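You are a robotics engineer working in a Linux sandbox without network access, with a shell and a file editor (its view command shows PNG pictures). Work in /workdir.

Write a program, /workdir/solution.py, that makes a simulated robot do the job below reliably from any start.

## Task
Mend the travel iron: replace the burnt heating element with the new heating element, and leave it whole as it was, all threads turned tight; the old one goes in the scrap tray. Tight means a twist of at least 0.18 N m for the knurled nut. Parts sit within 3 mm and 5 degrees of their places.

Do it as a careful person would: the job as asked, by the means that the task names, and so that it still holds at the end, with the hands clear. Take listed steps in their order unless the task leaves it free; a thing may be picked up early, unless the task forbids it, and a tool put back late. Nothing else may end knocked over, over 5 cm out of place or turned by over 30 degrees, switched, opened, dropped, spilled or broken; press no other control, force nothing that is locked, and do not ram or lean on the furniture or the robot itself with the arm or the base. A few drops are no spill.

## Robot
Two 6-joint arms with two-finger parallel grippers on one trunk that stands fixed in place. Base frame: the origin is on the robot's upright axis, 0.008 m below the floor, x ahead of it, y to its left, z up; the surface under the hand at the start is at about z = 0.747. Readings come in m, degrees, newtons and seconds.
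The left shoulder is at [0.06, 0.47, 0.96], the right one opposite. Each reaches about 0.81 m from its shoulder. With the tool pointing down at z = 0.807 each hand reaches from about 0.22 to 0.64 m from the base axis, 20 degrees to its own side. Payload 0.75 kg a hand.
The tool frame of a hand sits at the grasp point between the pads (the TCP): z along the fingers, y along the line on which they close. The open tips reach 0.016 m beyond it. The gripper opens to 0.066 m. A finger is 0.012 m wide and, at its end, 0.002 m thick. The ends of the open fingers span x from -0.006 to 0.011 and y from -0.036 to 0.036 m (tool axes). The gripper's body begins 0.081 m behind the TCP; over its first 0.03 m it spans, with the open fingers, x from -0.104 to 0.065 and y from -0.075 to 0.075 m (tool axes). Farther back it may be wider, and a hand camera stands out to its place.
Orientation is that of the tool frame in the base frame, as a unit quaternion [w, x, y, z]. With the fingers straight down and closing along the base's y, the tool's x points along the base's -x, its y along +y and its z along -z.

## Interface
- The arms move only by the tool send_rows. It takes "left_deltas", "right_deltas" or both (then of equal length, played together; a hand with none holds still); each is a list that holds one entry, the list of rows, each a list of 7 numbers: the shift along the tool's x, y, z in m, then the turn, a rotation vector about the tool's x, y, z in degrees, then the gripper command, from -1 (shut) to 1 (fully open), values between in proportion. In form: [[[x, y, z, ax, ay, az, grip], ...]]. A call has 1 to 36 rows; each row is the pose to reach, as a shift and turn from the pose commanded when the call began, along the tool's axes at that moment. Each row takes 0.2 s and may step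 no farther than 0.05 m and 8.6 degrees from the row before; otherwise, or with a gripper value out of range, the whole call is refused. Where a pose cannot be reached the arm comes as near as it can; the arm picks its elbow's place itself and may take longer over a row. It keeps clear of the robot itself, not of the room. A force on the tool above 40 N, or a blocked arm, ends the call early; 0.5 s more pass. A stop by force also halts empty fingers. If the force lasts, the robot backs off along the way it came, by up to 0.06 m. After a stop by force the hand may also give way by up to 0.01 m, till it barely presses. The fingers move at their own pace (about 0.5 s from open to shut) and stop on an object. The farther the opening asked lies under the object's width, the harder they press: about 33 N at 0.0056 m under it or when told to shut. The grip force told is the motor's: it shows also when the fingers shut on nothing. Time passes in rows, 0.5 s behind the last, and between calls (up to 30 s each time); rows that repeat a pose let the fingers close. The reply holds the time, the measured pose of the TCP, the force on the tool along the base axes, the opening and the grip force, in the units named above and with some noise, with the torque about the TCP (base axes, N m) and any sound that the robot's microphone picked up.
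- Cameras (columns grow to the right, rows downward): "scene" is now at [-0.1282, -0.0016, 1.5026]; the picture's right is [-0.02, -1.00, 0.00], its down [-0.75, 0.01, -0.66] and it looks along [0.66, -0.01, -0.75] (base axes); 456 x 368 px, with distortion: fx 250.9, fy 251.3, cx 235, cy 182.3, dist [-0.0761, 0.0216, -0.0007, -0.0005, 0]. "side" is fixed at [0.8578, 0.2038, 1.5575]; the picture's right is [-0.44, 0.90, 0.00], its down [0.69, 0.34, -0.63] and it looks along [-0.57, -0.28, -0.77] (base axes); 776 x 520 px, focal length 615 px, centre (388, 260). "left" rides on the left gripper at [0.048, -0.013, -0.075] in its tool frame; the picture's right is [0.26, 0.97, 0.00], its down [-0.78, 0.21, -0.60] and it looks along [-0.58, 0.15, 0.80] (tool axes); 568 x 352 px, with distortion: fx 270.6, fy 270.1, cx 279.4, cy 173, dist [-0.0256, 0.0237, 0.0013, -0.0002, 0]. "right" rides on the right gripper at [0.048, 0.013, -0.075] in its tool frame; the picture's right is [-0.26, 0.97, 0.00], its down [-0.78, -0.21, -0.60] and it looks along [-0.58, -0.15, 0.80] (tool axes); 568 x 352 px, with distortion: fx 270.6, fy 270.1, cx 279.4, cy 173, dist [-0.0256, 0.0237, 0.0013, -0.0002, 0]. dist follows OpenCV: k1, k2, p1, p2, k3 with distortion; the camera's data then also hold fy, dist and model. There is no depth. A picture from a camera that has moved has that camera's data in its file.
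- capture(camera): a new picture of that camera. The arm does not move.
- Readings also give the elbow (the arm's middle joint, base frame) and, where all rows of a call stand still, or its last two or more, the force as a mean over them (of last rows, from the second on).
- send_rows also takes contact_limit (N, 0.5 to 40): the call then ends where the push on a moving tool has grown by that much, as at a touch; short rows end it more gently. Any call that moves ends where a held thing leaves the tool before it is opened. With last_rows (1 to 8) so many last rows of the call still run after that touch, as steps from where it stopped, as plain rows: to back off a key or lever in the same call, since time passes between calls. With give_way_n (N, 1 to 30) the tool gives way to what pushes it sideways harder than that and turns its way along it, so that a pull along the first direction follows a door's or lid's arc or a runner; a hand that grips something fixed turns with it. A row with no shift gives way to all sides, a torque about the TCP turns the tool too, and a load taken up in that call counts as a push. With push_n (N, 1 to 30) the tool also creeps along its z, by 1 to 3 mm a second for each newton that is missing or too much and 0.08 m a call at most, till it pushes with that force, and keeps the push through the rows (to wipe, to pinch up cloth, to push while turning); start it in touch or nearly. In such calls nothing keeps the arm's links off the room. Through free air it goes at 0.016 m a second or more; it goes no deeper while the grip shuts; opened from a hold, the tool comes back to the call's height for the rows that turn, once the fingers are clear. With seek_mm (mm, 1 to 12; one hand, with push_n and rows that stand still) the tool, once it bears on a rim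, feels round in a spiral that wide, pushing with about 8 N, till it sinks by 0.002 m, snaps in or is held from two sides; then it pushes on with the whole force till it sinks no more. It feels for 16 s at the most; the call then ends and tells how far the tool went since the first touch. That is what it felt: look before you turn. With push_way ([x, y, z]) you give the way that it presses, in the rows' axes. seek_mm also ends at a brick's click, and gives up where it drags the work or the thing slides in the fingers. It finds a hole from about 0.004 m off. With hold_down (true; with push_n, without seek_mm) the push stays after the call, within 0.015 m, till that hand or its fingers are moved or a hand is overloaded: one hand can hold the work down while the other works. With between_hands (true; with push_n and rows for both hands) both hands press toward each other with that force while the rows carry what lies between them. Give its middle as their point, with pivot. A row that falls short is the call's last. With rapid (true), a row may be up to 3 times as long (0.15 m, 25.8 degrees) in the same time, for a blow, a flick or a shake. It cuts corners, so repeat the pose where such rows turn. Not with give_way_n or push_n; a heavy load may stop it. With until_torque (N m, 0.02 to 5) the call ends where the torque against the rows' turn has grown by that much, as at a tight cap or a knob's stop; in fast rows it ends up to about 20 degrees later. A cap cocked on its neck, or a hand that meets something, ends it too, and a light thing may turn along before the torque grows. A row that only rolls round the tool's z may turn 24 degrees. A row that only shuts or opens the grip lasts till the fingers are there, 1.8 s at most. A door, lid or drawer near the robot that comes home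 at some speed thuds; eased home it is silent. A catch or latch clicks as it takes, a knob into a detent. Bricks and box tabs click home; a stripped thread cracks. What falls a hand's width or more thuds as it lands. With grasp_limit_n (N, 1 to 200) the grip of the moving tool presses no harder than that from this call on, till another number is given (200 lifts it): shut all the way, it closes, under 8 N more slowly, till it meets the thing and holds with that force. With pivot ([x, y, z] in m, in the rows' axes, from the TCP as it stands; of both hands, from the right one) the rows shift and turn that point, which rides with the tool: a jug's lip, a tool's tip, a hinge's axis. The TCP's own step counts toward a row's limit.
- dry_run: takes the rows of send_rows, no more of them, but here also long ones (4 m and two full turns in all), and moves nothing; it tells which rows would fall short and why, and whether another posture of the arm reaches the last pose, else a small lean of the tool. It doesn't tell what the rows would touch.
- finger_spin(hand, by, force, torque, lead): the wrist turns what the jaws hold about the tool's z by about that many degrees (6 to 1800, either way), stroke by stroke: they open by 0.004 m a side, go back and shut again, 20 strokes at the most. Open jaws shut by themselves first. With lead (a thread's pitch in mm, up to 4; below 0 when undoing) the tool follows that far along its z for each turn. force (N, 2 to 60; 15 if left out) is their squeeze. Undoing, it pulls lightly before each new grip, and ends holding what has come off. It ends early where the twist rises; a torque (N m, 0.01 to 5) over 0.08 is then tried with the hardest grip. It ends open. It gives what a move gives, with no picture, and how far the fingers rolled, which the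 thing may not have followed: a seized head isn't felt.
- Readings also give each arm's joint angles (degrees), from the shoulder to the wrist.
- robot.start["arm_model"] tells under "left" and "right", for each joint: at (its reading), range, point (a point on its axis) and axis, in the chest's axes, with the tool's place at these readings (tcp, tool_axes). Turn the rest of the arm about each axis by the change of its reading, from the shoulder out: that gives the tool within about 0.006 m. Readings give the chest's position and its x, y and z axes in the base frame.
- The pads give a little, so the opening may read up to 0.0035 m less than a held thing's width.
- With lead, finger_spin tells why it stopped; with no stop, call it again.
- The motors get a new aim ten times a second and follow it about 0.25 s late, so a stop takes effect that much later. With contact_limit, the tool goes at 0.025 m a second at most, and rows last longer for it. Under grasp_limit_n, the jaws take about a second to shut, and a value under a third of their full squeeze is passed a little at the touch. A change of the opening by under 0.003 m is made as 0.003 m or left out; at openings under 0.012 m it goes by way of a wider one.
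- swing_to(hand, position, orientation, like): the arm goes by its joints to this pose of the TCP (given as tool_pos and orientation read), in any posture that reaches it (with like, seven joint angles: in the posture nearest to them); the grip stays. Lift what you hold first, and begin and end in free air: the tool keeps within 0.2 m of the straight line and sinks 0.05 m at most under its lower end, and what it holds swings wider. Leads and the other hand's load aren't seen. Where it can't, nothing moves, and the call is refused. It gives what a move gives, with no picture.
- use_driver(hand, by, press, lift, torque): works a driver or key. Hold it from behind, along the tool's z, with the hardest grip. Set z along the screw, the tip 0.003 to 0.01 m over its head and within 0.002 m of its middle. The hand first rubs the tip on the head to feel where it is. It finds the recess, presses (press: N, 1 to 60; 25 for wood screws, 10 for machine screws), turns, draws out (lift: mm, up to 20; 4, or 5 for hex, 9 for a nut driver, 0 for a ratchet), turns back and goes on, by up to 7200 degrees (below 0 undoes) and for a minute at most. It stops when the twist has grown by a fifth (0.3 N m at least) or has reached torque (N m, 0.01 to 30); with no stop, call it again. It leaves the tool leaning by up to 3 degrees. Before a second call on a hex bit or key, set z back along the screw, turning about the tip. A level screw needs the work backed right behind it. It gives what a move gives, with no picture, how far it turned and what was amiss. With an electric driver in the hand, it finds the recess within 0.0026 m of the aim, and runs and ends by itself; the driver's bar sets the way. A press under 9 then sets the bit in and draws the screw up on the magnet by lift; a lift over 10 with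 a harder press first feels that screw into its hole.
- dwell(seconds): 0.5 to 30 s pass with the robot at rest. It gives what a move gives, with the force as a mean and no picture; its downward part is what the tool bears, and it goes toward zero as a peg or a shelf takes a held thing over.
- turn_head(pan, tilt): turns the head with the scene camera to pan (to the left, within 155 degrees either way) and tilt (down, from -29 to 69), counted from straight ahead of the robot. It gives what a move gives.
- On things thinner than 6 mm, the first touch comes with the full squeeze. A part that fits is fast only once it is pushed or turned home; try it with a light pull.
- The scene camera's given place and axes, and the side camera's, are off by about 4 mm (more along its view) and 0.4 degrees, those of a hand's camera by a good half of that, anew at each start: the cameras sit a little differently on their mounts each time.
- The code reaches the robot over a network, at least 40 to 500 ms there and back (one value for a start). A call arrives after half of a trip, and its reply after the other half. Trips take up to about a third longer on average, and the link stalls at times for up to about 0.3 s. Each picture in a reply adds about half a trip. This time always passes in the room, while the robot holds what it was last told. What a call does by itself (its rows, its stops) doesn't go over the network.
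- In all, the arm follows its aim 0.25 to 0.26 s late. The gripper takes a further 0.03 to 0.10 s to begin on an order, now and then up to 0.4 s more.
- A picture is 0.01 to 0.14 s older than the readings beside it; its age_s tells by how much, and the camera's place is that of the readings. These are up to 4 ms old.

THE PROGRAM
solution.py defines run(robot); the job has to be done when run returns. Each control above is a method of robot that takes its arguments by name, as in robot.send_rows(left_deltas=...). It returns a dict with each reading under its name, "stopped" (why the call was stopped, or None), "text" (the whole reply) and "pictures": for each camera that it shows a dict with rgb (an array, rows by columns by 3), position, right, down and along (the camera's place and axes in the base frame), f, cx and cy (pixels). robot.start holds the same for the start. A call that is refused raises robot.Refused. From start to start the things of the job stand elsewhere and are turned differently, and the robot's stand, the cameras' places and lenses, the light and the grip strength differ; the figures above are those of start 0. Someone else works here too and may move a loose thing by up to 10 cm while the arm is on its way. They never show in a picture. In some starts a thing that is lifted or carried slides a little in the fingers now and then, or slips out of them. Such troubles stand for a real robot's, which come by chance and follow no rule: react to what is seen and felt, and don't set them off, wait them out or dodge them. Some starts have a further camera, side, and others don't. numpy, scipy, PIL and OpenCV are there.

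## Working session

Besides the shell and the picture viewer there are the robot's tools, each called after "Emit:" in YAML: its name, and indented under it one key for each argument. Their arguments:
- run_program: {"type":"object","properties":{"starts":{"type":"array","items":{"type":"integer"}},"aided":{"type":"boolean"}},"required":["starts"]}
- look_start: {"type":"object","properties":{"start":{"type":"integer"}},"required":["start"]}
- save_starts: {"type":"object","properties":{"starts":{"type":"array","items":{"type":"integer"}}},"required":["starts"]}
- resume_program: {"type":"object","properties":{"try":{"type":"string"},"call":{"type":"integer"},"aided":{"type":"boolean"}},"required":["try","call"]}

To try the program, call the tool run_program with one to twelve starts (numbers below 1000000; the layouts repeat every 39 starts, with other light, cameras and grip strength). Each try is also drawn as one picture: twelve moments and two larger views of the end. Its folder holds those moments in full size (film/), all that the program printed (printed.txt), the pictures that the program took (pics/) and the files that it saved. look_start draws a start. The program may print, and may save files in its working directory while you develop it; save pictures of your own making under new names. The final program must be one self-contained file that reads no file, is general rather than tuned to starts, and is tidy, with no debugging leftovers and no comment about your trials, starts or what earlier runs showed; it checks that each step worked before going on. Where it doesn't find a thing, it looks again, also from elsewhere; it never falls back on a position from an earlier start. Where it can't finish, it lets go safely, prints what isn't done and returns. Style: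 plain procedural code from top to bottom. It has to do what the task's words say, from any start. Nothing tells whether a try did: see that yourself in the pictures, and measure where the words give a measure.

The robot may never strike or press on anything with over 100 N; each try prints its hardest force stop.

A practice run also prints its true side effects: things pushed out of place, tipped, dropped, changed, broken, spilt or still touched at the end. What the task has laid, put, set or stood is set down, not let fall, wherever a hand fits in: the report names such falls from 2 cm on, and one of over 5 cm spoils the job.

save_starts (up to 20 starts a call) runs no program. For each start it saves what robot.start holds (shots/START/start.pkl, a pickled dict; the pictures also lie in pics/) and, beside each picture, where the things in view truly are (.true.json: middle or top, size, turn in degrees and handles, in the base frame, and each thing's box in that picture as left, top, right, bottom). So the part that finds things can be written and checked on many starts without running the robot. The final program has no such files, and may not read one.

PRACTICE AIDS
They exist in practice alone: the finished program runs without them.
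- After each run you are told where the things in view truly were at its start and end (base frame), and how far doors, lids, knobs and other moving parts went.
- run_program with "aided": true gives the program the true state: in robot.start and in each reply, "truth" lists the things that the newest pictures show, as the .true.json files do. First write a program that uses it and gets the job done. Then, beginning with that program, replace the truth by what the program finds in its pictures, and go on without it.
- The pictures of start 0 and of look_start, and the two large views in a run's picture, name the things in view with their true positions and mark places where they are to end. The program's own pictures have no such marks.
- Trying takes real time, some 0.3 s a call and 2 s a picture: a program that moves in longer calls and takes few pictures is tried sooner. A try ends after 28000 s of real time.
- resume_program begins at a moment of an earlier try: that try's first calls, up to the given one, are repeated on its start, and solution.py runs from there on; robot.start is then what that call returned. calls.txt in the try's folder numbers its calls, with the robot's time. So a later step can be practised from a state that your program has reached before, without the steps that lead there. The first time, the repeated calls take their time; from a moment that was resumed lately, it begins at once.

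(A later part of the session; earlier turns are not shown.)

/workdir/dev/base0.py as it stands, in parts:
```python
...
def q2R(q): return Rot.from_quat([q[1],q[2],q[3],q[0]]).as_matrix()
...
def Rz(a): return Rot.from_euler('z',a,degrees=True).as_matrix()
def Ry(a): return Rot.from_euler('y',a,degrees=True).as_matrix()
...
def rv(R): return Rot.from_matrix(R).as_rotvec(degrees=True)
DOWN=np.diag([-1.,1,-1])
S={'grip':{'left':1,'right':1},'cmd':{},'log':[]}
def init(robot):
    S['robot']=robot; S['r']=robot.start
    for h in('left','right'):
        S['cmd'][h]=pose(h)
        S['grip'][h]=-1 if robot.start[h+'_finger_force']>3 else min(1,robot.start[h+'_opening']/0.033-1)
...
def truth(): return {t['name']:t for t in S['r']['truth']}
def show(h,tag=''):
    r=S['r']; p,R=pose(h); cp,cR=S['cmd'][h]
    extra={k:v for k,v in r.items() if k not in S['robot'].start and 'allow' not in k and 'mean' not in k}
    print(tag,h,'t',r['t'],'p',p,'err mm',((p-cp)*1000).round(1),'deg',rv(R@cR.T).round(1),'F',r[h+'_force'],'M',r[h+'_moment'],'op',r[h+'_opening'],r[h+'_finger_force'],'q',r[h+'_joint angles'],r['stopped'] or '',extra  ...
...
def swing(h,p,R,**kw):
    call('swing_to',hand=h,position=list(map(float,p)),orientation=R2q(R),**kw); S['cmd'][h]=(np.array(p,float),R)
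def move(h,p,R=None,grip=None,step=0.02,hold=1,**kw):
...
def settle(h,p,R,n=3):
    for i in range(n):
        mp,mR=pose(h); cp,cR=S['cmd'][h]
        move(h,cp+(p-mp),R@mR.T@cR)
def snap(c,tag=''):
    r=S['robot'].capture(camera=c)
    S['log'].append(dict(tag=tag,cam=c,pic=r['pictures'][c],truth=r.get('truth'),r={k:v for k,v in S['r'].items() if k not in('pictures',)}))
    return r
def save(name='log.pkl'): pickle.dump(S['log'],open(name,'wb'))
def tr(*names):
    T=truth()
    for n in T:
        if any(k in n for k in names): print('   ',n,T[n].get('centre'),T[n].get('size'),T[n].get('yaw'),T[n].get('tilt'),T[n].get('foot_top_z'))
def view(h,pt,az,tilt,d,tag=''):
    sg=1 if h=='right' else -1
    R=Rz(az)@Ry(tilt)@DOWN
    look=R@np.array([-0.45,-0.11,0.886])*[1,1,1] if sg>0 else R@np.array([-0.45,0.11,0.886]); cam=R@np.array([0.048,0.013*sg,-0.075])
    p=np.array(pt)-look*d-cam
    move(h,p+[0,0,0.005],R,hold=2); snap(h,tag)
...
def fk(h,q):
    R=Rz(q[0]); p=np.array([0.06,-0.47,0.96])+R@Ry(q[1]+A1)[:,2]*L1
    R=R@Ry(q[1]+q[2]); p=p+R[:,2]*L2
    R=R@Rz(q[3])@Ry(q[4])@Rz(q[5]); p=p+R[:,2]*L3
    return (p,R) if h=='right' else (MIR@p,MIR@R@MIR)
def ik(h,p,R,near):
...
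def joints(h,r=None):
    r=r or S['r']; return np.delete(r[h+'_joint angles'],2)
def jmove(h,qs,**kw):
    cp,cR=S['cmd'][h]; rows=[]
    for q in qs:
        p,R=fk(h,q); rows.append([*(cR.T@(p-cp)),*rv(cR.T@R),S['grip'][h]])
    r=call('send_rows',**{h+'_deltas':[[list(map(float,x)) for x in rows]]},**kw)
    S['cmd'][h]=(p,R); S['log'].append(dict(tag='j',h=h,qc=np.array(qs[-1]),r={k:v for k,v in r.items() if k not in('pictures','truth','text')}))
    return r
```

Emit:
save_starts:
  starts: [39,40,41,42,43,44,45,46,56,78,95,1000,1001,1002,1003,50000,50001,50002,50003,999999]

```text
shots/39: start.pkl, pics/000_scene.true.json, pics/000_right.true.json, pics/000_left.true.json, pics/000_side.true.json
shots/40: start.pkl, pics/000_scene.true.json, pics/000_right.true.json, pics/000_left.true.json, pics/000_side.true.json
shots/41: start.pkl, pics/000_scene.true.json, pics/000_right.true.json, pics/000_left.true.json, pics/000_side.true.json
shots/42: start.pkl, pics/000_scene.true.json, pics/000_right.true.json, pics/000_left.true.json, pics/000_side.true.json
shots/43: start.pkl, pics/000_scene.true.json, pics/000_right.true.json, pics/000_left.true.json, pics/000_side.true.json
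shots/44: start.pkl, pics/000_scene.true.json, pics/000_right.true.json, pics/000_left.true.json, pics/000_side.true.json
shots/45: start.pkl, pics/000_scene.true.json, pics/000_right.true.json, pics/000_left.true.json, pics/000_side.true.json
shots/46: start.pkl, pics/000_scene.true.json, pics/000_right.true.json, pics/000_left.true.json, pics/000_side.true.json
shots/56: start.pkl, pics/000_scene.true.json, pics/000_right.true.json, pics/000_left.true.json, pics/000_side.true.json
shots/78: start.pkl, pics/000_scene.true.json, pics/000_right.true.json, pics/000_left.true.json, pics/000_side.true.json
shots/95: start.pkl, pics/000_scene.true.json, pics/000_right.true.json, pics/000_left.true.json, pics/000_side.true.json
shots/1000: start.pkl, pics/000_scene.true.json, pics/000_right.true.json, pics/000_left.true.json, pics/000_side.true.json
shots/1001: start.pkl, pics/000_scene.true.json, pics/000_right.true.json, pics/000_left.true.json, pics/000_side.true.json
shots/1002: start.pkl, pics/000_scene.true.json, pics/000_right.true.json, pics/000_left.true.json, pics/000_side.true.json
shots/1003: start.pkl, pics/000_scene.true.json, pics/000_right.true.json, pics/000_left.true.json, pics/000_side.true.json
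shots/50000: start.pkl, pics/000_scene.true.json, pics/000_right.true.json, pics/000_left.true.json, pics/000_side.true.json
shots/50001: start.pkl, pics/000_scene.true.json, pics/000_right.true.json, pics/000_left.true.json, pics/000_side.true.json
shots/50002: start.pkl, pics/000_scene.true.json, pics/000_right.true.json, pics/000_left.true.json, pics/000_side.true.json
shots/50003: start.pkl, pics/000_scene.true.json, pics/000_right.true.json, pics/000_left.true.json, pics/000_side.true.json
shots/999999: start.pkl, pics/000_scene.true.json, pics/000_right.true.json, pics/000_left.true.json, pics/000_side.true.json
```

```bash
cd /workdir; cat > /tmp/a.py <<'E'
import json,glob,pickle,os
for s in sorted(map(int,os.listdir('shots')),key=lambda s:(s%39,s)):
    if s%39 not in(0,1,2,3,17,25): continue
    T={}
    for f in glob.glob(f'shots/{s}/pics/*.true.json'):
        for t in json.load(open(f))['things']: T[t['name']]=t
    st=pickle.load(open(f'shots/{s}/start.pkl','rb'))
    g=lambda n:T.get(n,{})
    a=g('travel iron sole plate');e=g('new heating element');sc=g('scrap tray')
    print(s, len(st['pictures']),st['pictures']['left']['f'],st['pictures']['left']['cx'], 'iron',a['centre'][:2],a['size'][0],a['yaw'],a['foot_top_z'][0],'| el',e.get('centre'),e.get('yaw'),e.get('tilt'),'| scrap',sc['centre'][:2],sc['size'][0])
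E
python3 /tmp/a.py
cat dev/base0.py > solution.py; cat >> solution.py <<'E'
VIEWS=((0,10,0.2),(45,0,0.2),(90,0,0.2),(90,-35,0.2),(90,25,0.2),(0,25,0.17),(-45,0,0.18),(-90,0,0.2),(0,-30,0.16),(45,-35,0.16))
def run(robot):
    init(robot)
    T=truth()
    yaw=T['travel iron sole plate']['yaw']; sole=np.array(T['travel iron sole plate']['centre']); el=np.array(T['burnt heating element']['centre'])
    h='left'; R=Rz(yaw)@DOWN; ax=Rz(yaw)[:,0]
    p=el+[0,0,0.011]-ax*0.022
    swing(h,p+[0,0,0.08],R); move(h,p+[0,0,0.02]); settle(h,p+[0,0,0.02],R,2); snap(h,'burnt'); settle(h,p,R,2); show(h); snap(h,'burnt')
    move(h,S['cmd'][h][0],grip=-1); show(h); snap(h,'burnt'); tr('burnt')
    move(h,S['cmd'][h][0]+[0.003,-0.003,0.08],step=0.004); show(h); tr('burnt','sole'); snap(h,'burnt held')
    move(h,[0.335,0.33,0.85],R); move(h,[0.335,0.33,0.79],R); move(h,[0.335,0.33,0.766],step=0.004); show(h); tr('burnt')
    move(h,S['cmd'][h][0],grip=1); move(h,[0.335,0.33,0.88]); tr('burnt')
    sole=np.array(truth()['travel iron sole plate']['centre'])
    for az,tilt,d in VIEWS: view(h,sole-[0,0,0.005],yaw+az,tilt,d,'sole')
    R=Rz(yaw)@Ry(20)@DOWN
    p=sole-R@np.array([-0.5,0.13,0.85])*0.17-R@np.array([0.048,-0.013,-0.075])
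    swing(h,p,R); q0=ik(h,p,R,joints(h))
    for j in range(6):
        for a in (1,2,1.5,1,0.5,0,-1,-2,-1.5,-1,-0.5,0):
            q=q0+np.eye(6)[j]*a*(1 if j<3 else 1.5); jmove(h,[q,q,q])
            if a in(2,1,0,-1,-2): snap(h,'joint%d'%j)
    swing(h,[0.3,0.35,1.0],DOWN)
    h='right'; move(h,S['cmd'][h][0],grip=1)
    e=np.array(T['new heating element']['centre']); ey=T['new heating element']['yaw']
    swing(h,e+[0,0,0.12],Rz(ey)@DOWN)
    for az,tilt,d in ((0,25,0.14),(0,0,0.14),(0,-30,0.14),(45,0,0.14),(90,25,0.17),(90,-20,0.17),(90,-45,0.17),(135,-20,0.14),(180,25,0.14),(180,0,0.14),(180,30,0.11)): view(h,e,ey+az,tilt,d,'new')
    save()
E
```

```text
0 4 270.6 279.4 iron [0.387, -0.016] 0.172 -101.0 0.747 | el [0.364, -0.343, 0.768] -93.0 2 | scrap [0.525, 0.181] 0.191
39 4 270.6 279.4 iron [0.387, -0.016] 0.172 -101.0 0.747 | el [0.364, -0.343, 0.768] -93.0 2 | scrap [0.525, 0.181] 0.191
78 4 270.6 279.4 iron [0.387, -0.016] 0.172 -101.0 0.747 | el [0.364, -0.343, 0.768] -93.0 2 | scrap [0.525, 0.181] 0.191
999999 4 270.6 279.4 iron [0.387, -0.016] 0.172 -101.0 0.747 | el [0.364, -0.343, 0.768] -93.0 2 | scrap [0.525, 0.181] 0.191
1 4 270.6 279.4 iron [0.457, 0.053] 0.193 -68.0 0.731 | el [0.402, -0.23, 0.752] -47.0 0 | scrap [0.443, 0.299] 0.187
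40 4 270.6 279.4 iron [0.457, 0.053] 0.193 -68.0 0.731 | el [0.402, -0.23, 0.752] -47.0 0 | scrap [0.443, 0.299] 0.187
2 4 270.6 279.4 iron [0.467, 0.034] 0.177 -61.0 0.742 | el [0.419, -0.206, 0.762] 27.0 1 | scrap [0.463, 0.337] 0.193
41 4 270.6 279.4 iron [0.467, 0.034] 0.177 -61.0 0.742 | el [0.419, -0.206, 0.762] 27.0 1 | scrap [0.463, 0.337] 0.193
50000 4 270.6 279.4 iron [0.467, 0.034] 0.177 -61.0 0.742 | el [0.419, -0.206, 0.762] 27.0 1 | scrap [0.463, 0.337] 0.193
3 4 270.6 279.4 iron [0.526, 0.109] 0.169 -40.0 0.748 | el [0.473, -0.186, 0.765] 107.0 10 | scrap [0.325, 0.256] 0.215
42 4 270.6 279.4 iron [0.526, 0.109] 0.169 -40.0 0.748 | el [0.473, -0.186, 0.765] 107.0 10 | scrap [0.325, 0.256] 0.215
50001 4 270.6 279.4 iron [0.526, 0.109] 0.169 -40.0 0.748 | el [0.473, -0.186, 0.765] 107.0 10 | scrap [0.325, 0.256] 0.215
17 4 270.6 279.4 iron [0.331, 0.058] 0.181 -77.0 0.744 | el [0.376, -0.245, 0.764] -40.0 1 | scrap [0.336, 0.315] 0.186
56 4 270.6 279.4 iron [0.331, 0.058] 0.181 -77.0 0.744 | el [0.376, -0.245, 0.764] -40.0 1 | scrap [0.336, 0.315] 0.186
95 4 270.6 279.4 iron [0.331, 0.058] 0.181 -77.0 0.744 | el [0.376, -0.245, 0.764] -40.0 1 | scrap [0.336, 0.315] 0.186
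25 4 270.6 279.4 iron [0.403, -0.117] 0.183 -77.0 0.744 | el [0.353, -0.448, 0.764] 38.0 0 | scrap [0.345, 0.22] 0.196
1000 4 270.6 279.4 iron [0.403, -0.117] 0.183 -77.0 0.744 | el [0.353, -0.448, 0.764] 38.0 0 | scrap [0.345, 0.22] 0.196
```

Emit:
resume_program:
  try: "011_start17"
  call: 145
  aided: true

```text
start 17: the program ran to its end; ended at 475 s after 183 calls; force stops 0; side effects: none; picture: runs/013_start17/film.png
truly, at the start (base frame, m): travel iron sole plate middle [0.331, 0.058, 0.773], turned -77.0 degrees; new heating element middle [0.376, -0.245, 0.764], turned -40.0 degrees; travel iron hood middle [0.331, 0.058, 0.773], turned -77.0 degrees; knurled nut middle [0.327, 0.075, 0.795], turned 12.0 degrees; travel iron handle middle [0.328, 0.071, 0.819], turned -77.0 degrees; scrap top [0.336, 0.315, 0.75], turned -81.0 degrees; scrap tray middle [0.336, 0.315, 0.751], turned -81.0 degrees; spares tray middle [0.345, -0.219, 0.751], turned -94.0 degrees
truly, at the end (base frame, m): travel iron sole plate middle [0.312, 0.066, 0.773], turned -71.0 degrees; new heating element middle [0.376, -0.245, 0.764], turned -40.0 degrees; travel iron hood middle [0.528, 0.357, 0.761], turned -71.0 degrees; knurled nut middle [0.418, 0.109, 0.751], turned -47.0 degrees; travel iron handle middle [0.47, 0.199, 0.777], turned -72.0 degrees; burnt heating element middle [0.34, 0.308, 0.757], turned -71.0 degrees; scrap top [0.336, 0.315, 0.75], turned -81.0 degrees; spares tray middle [0.345, -0.219, 0.751], turned -94.0 degrees; scrap tray middle [0.336, 0.315, 0.751], turned -81.0 degrees
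 left t 261.4 p [0.3081 0.091  0.7725] err mm [-0.   4.5 -4.4] deg [ 0.5  0.2 -0.2] F [-1.7, 2.7, 2.6] M [0.11, 0.0, -0.07] op 0.0658 0.3 q [56.8, 36.2, 0.0, 94.3, 0.0, 49.8, -15.3]  
 left t 263.8 p [0.3085 0.0914 0.7724] err mm [ 0.4  4.9 -4.5] deg [ 0.6  0.3 -0.1] F [-2.0, 5.1, 3.5] M [-0.08, -0.33, -0.09] op 0.0585 33.4 q [56.7, 36.2, 0.0, 94.2, 0.1, 49.8, -15.3]  
    burnt heating element [0.313, 0.067, 0.763] [0.14, 0.059, 0.014] -71.0 0 [0.756, 0.77]
 left t 269.4 p [0.3064 0.0914 0.8367] err mm [ -4.7   7.9 -20.2] deg [ 2.5  1.7 -0.1] F [0.3, -0.9, -7.1] M [-0.17, -0.12, 0.0] op 0.0585 33.0 q [56.8, 30.2, 0.0, 90.4, 0.2, 61.9, -15.2]  
    travel iron sole plate [0.312, 0.066, 0.773] [0.181, 0.09, 0.057] -71.0 0 [0.744, 0.802]
    burnt heating element [0.311, 0.068, 0.827] [0.14, 0.059, 0.014] -71.0 2 [0.817, 0.836]
 left t 277.4 p [0.3333 0.3308 0.768 ] err mm [-1.7  0.8  2. ] deg [ 0.3  0.4 -0.3] F [-2.4, 0.9, 13.9] M [0.08, 0.58, -0.16] op 0.0585 32.9 q [27.0, 18.9, 0.0, 130.0, -0.1, 31.7, -45.2]  
    burnt heating element [0.34, 0.308, 0.758] [0.14, 0.059, 0.014] -71.0 1 [0.75, 0.765]
    burnt heating element [0.34, 0.308, 0.757] [0.14, 0.059, 0.014] -71.0 0 [0.75, 0.764]
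```

```bash
cd /workdir; ls -la runs/013_start17/log.pkl; mkdir -p data; cat > dev/pack.py <<'E'
# packs a run's log.pkl with png-compressed pictures into data/NAME.pkl
import pickle,sys,cv2,os
def pack(src,name):
    L=pickle.load(open(src,'rb'))
    for e in L:
        if 'pic' in e and e['pic']['rgb'].ndim==3: e['pic']['rgb']=cv2.imencode('.png',e['pic']['rgb'])[1]
    pickle.dump(L,open(f'/workdir/data/{name}.pkl','wb'))
def load(name):
    L=pickle.load(open(f'/workdir/data/{name}.pkl','rb'))
    for e in L:
        if 'pic' in e: e['pic']['rgb']=cv2.imdecode(e['pic']['rgb'],1)
    return L
if __name__=='__main__':
    for r in sys.argv[1:]:
        pack(r+'/log.pkl',os.path.basename(r)[:3]); os.remove(r+'/log.pkl')
E
python3 dev/pack.py runs/0{05,06,07,08,11,13}_start17; ls -la data
cat > /tmp/a.py <<'E'
import sys; sys.path.insert(0,'dev')
from base0 import *
from pack import load
import cv2
L=load('013')
J=[e for e in L if e['tag']=='j']
def jac(h,q):
    p,R=fk(h,q); return np.array([[*((fk(h,q+d*.01)[0]-p)/np.radians(.01)),*(rv(fk(h,q+d*.01)[1]@R.T)/.01)] for d in np.eye(6)]).T
for i,e in enumerate(J):
    r=e['r']; q=ik('left',np.array(r['left_tool_pos']),q2R(r['left_orientation']),joints('left',r))
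    tau=jac('left',q).T@np.r_[r['left_mean force'],r['left_moment']]
    if i%12 in(1,2,3,5,7,8,9,11): print(i//12,(e['qc']-J[-1]['qc'])[i//12].round(2),(q-e['qc']).round(2),tau.round(2))
ims=[e['pic']['rgb'][:,:,::-1] for e in L if e['tag']=='sole'][2:10:2]+[e['pic']['rgb'][:,:,::-1] for e in L if e['tag']=='new']
ims=[ims[i] for i in(0,1,3,4,6,8,10,11,14)]
cv2.imwrite('/tmp/z.png',np.vstack([np.hstack(ims[i:i+3]) for i in(0,3,6)]))
E
python3 /tmp/a.py
```

```text
-rw-r--r-- 1 agent agent 44189584 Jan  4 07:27 runs/013_start17/log.pkl
total 32356
drwxr-xr-x 2 agent agent     4096 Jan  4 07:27 .
drwxr-xr-x 8 agent agent     4096 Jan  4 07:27 ..
-rw-r--r-- 1 agent agent  2075667 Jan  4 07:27 005.pkl
-rw-r--r-- 1 agent agent  1785731 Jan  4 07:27 006.pkl
-rw-r--r-- 1 agent agent  2859425 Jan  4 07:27 007.pkl
-rw-r--r-- 1 agent agent  2058245 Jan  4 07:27 008.pkl
-rw-r--r-- 1 agent agent  5891699 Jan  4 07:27 011.pkl
-rw-r--r-- 1 agent agent 18442647 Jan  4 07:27 013.pkl
0 2.0 [-0.04  0.34  0.84  0.05 -0.4   0.04] [-0.15  0.12  1.75  0.06  1.56 -0.  ]
0 1.5 [ 0.27  0.38  0.81 -0.07 -0.35  0.12] [-0.05  0.34  2.12  0.21  1.61  0.  ]
0 1.0 [ 0.14  0.4   0.75  0.03 -0.34 -0.11] [-0.01  0.35  1.65  0.15  1.34  0.01]
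0 0.0 [ 0.02  0.57  0.49 -0.05 -0.06  0.03] [-0.2   0.37  2.18 -0.01  1.66 -0.04]
0 -2.0 [ 0.1   0.58  0.45  0.03 -0.03  0.1 ] [ 0.02 -0.14  0.78  0.06  0.86  0.01]
0 -1.5 [-0.    0.66  0.28  0.02  0.11  0.23] [-0.08  0.    0.65 -0.02  0.62 -0.01]
0 -1.0 [-0.08  0.62  0.36  0.07  0.09  0.06] [ 0.01  0.43  2.26  0.11  1.7  -0.01]
0 0.0 [-0.07  0.54  0.52 -0.02 -0.07  0.26] [-0.24 -0.12  0.6  -0.07  0.6   0.  ]
1 2.0 [-0.1   0.31  0.42 -0.02  0.02  0.08] [-0.09 -0.08  1.67 -0.05  1.58 -0.03]
1 1.5 [-0.06  0.88  0.01 -0.04  0.53  0.19] [-0.33  0.88  2.96 -0.09  1.88 -0.01]
1 1.0 [-0.09  1.31  0.13  0.03  0.19  0.  ] [-0.03  0.   -0.1  -0.13 -0.   -0.04]
1 0.0 [-0.05  1.95  0.28  0.1  -0.04 -0.  ] [ 0.2   0.14 -3.02 -0.01 -2.55 -0.03]
1 -2.0 [-0.04  2.02  0.25  0.13 -0.01  0.05] [ 0.11 -0.16 -3.38  0.07 -2.75 -0.01]
1 -1.5 [-0.05  1.56  0.65  0.13  0.07  0.14] [ 0.03  0.09 -2.29 -0.16 -2.14  0.02]
1 -1.0 [-0.08  1.05  0.69  0.12 -0.22  0.12] [-0.18  0.37 -0.07 -0.1  -0.13  0.03]
1 0.0 [-0.05  0.57  0.32  0.01 -0.05  0.1 ] [-0.35  0.66  2.99  0.03  2.04 -0.01]
2 2.0 [-0.05  0.59 -0.25  0.01 -0.09  0.11] [-0.04 -1.33 -0.93  0.01 -0.01 -0.02]
2 1.5 [-0.01  0.75  0.19  0.03  0.33  0.23] [-0.25  0.34  1.98 -0.05  1.64 -0.03]
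2 1.0 [-0.04  0.73  0.66  0.11  0.31  0.09] [ 0.11  1.06  2.7   0.04  1.81 -0.02]
2 0.0 [-0.06  0.88 -0.    0.15  0.27  0.06] [-0.12  0.66  2.52  0.1   1.94 -0.01]
2 -2.0 [-0.01  0.87  0.02  0.06  0.38 -0.  ] [-0.37  0.99  3.03  0.02  2.   -0.01]
2 -1.5 [ 0.02  0.81 -0.09  0.02 -0.04  0.06] [ 0.11 -1.24 -1.49  0.05 -0.5  -0.05]
2 -1.0 [-0.01  0.88 -0.32  0.05  0.25  0.06] [-0.12 -0.74 -0.34 -0.07 -0.01  0.03]
2 0.0 [-0.06  0.84  0.3   0.14 -0.26 -0.01] [ 0.09 -1.13 -1.77 -0.12 -0.77  0.02]
3 3.0 [-0.05  0.82  0.35 -0.18 -0.11  0.08] [ 0.02  0.2   0.76 -0.08  0.47  0.04]
3 2.25 [-0.09  0.86  0.28  0.22 -0.19 -0.06] [-0.03 -0.75 -1.12  0.04 -0.6   0.04]
3 1.5 [-0.01  0.85  0.29  0.08  0.1  -0.14] [-0.02  0.8   2.49  0.15  1.54  0.03]
3 0.0 [-0.03  0.89  0.25  0.18  0.12 -0.06] [-0.06 -0.05  0.53  0.11  0.55  0.01]
3 -3.0 [-0.04  0.89  0.29  0.05  0.01 -0.05] [ 0.11 -0.34 -0.92  0.09 -0.47 -0.02]
3 -2.25 [-0.05  0.88  0.34 -0.13 -0.18 -0.08] [-0.02 -0.23 -0.43 -0.18 -0.09  0.  ]
3 -1.5 [-0.01  0.88  0.33 -0.03 -0.05 -0.04] [ 0.06 -0.42 -0.75  0.1  -0.49  0.02]
3 0.0 [-0.02  0.81  0.64  0.03 -0.26 -0.01] [ 0.07  0.35  0.51 -0.06  0.08  0.  ]
4 3.0 [-0.01  0.93  0.45  0.01 -0.45 -0.08] [ 0.05  0.08 -0.43 -0.06 -0.56  0.01]
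4 2.25 [-0.01  0.85  0.33  0.03  0.22 -0.01] [-0.11  0.93  2.46 -0.05  1.6   0.01]
4 1.5 [ 0.03  0.9   0.1  -0.04  0.42  0.02] [0.07 0.29 1.19 0.18 1.   0.  ]
4 0.0 [-0.06  0.9   0.05  0.16  0.28 -0.19] [ 0.03 -0.35  0.18  0.    0.24 -0.02]
4 -3.0 [-0.01  0.9   0.03  0.11  0.15 -0.02] [ 0.19 -1.1  -1.63  0.04 -0.66 -0.01]
4 -2.25 [-0.01  0.86  0.42 -0.02 -0.65 -0.15] [ 0.25 -0.99 -1.97  0.11 -1.27 -0.04]
4 -1.5 [-0.03  0.84  0.42 -0.   -0.48 -0.17] [ 0.08 -0.24 -0.45  0.06 -0.4   0.03]
4 0.0 [-0.01  0.85  0.39 -0.08 -0.53 -0.16] [ 0.09 -0.28 -0.76  0.1  -0.65 -0.03]
5 3.0 [-0.    0.86  0.4  -0.16 -0.12 -0.11] [ 0.07 -0.59 -1.11  0.01 -0.52 -0.  ]
5 2.25 [ 0.01  0.89  0.33 -0.08  0.21  0.2 ] [-0.1   0.6   1.77 -0.05  1.22  0.04]
5 1.5 [-0.02  0.87  0.37  0.04  0.01 -0.1 ] [ 0.08 -0.3  -0.22 -0.06  0.09  0.03]
5 0.0 [-0.02  0.83  0.43 -0.   -0.26  0.32] [-0.04 -0.33 -0.45  0.08 -0.03  0.03]
5 -3.0 [-0.03  0.85  0.39  0.03 -0.22  0.39] [-0.02 -0.12 -0.    0.09 -0.01  0.03]
5 -2.25 [-0.03  0.85  0.39  0.03 -0.22 -0.36] [ 0.03 -0.49 -0.76  0.01 -0.36  0.02]
5 -1.5 [-0.02  0.87  0.37  0.09 -0.14 -0.21] [-0.    0.64  1.89  0.02  1.27 -0.03]
5 0.0 [-0.01  0.9   0.31  0.07 -0.08 -0.44] [0.12 0.14 0.62 0.03 0.39 0.  ]
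```

View /tmp/z.png

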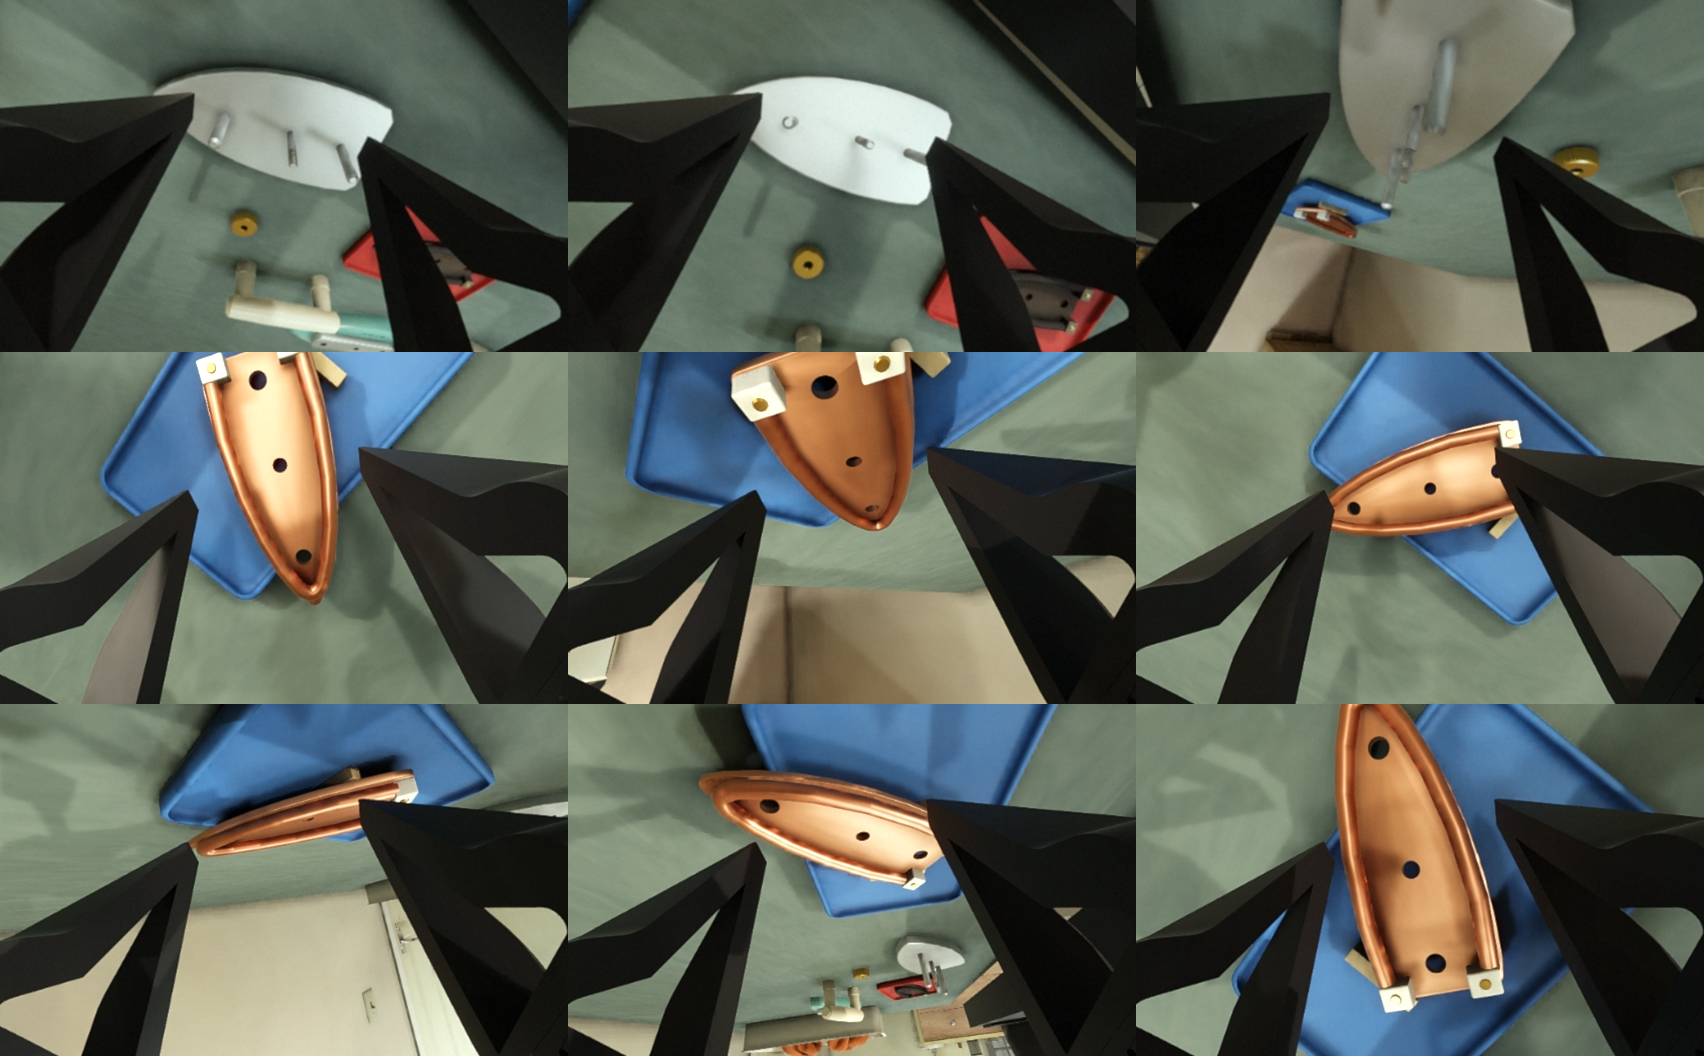

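```bash
cd /workdir
cat > /tmp/a.py <<'E'
import json,glob,numpy as np
D={}
for s in range(39):
    T={}
    for f in glob.glob(f'shots/{s}/pics/*.true.json'):
        for t in json.load(open(f))['things']: T[t['name']]=t
    so=T['travel iron sole plate']; k=(so['size'][0]+so['size'][1])/0.27; a=np.radians(so['yaw']); ax=np.array([np.cos(a),np.sin(a)])
    for n in T:
        if 'iron ' in n or 'nut' in n or 'elem' in n:
            t=T[n]; D.setdefault(n,[]).append(np.r_[t['size'],np.array(t['foot_top_z'])-so['foot_top_z'][0],(np.array(t['centre'][:2])-T['knurled nut']['centre'][:2])@ax]/k*1000)
for n in D: print(n,np.mean(D[n],0).round(2),np.std(D[n],0).round(1))
E
python3 /tmp/a.py
cat > /tmp/b.py <<'E'
import sys; sys.path.insert(0,'dev')
from pack import load
import cv2,numpy as np
L=load('013'); M=load('011'); N=load('008')
so=[e['pic']['rgb'] for e in L if e['tag']=='sole']; ne=[e['pic']['rgb'] for e in L if e['tag']=='new']; ho=[e['pic']['rgb'] for e in M if e['tag'].startswith('hood')]
def crop(im,x,y,w):
    k=500/w; return cv2.warpAffine(im[:,:,::-1],np.array([[k,0,250-k*x],[0,k,200-k*y]]),(500,400),flags=cv2.INTER_CUBIC)
ims=[crop(so[9],280,130,330),crop(so[3],280,150,280),crop(so[5],280,176,440),crop(ne[2],250,70,220),crop(ho[-1],280,120,300),crop(ne[7],250,130,270)]
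cv2.imwrite('/tmp/z.png',np.vstack([np.hstack(ims[i:i+3]) for i in(0,3)]))
E
python3 /tmp/b.py
```

```text
travel iron sole plate [179.97  90.03  57.1    0.    57.07  17.02] [0.2 0.2 0.3 0.  0.4 0.5]
new heating element [139.69  58.98  13.46   8.93  30.79 245.86] [ 0.3  0.3  0.3  6.1  5.1 93.5]
travel iron hood [176.97  86.98  34.04  12.06  46.04  17.02] [0.4 0.3 0.3 0.3 0.5 0.5]
knurled nut [25.93 25.93 13.01 42.76 55.79  0.  ] [0.3 0.3 0.3 0.9 0.9 0. ]
travel iron handle [127.99  24.97  64.48  42.37 106.86   4.62] [0.3 0.3 0.3 0.4 0.4 0.4]
```

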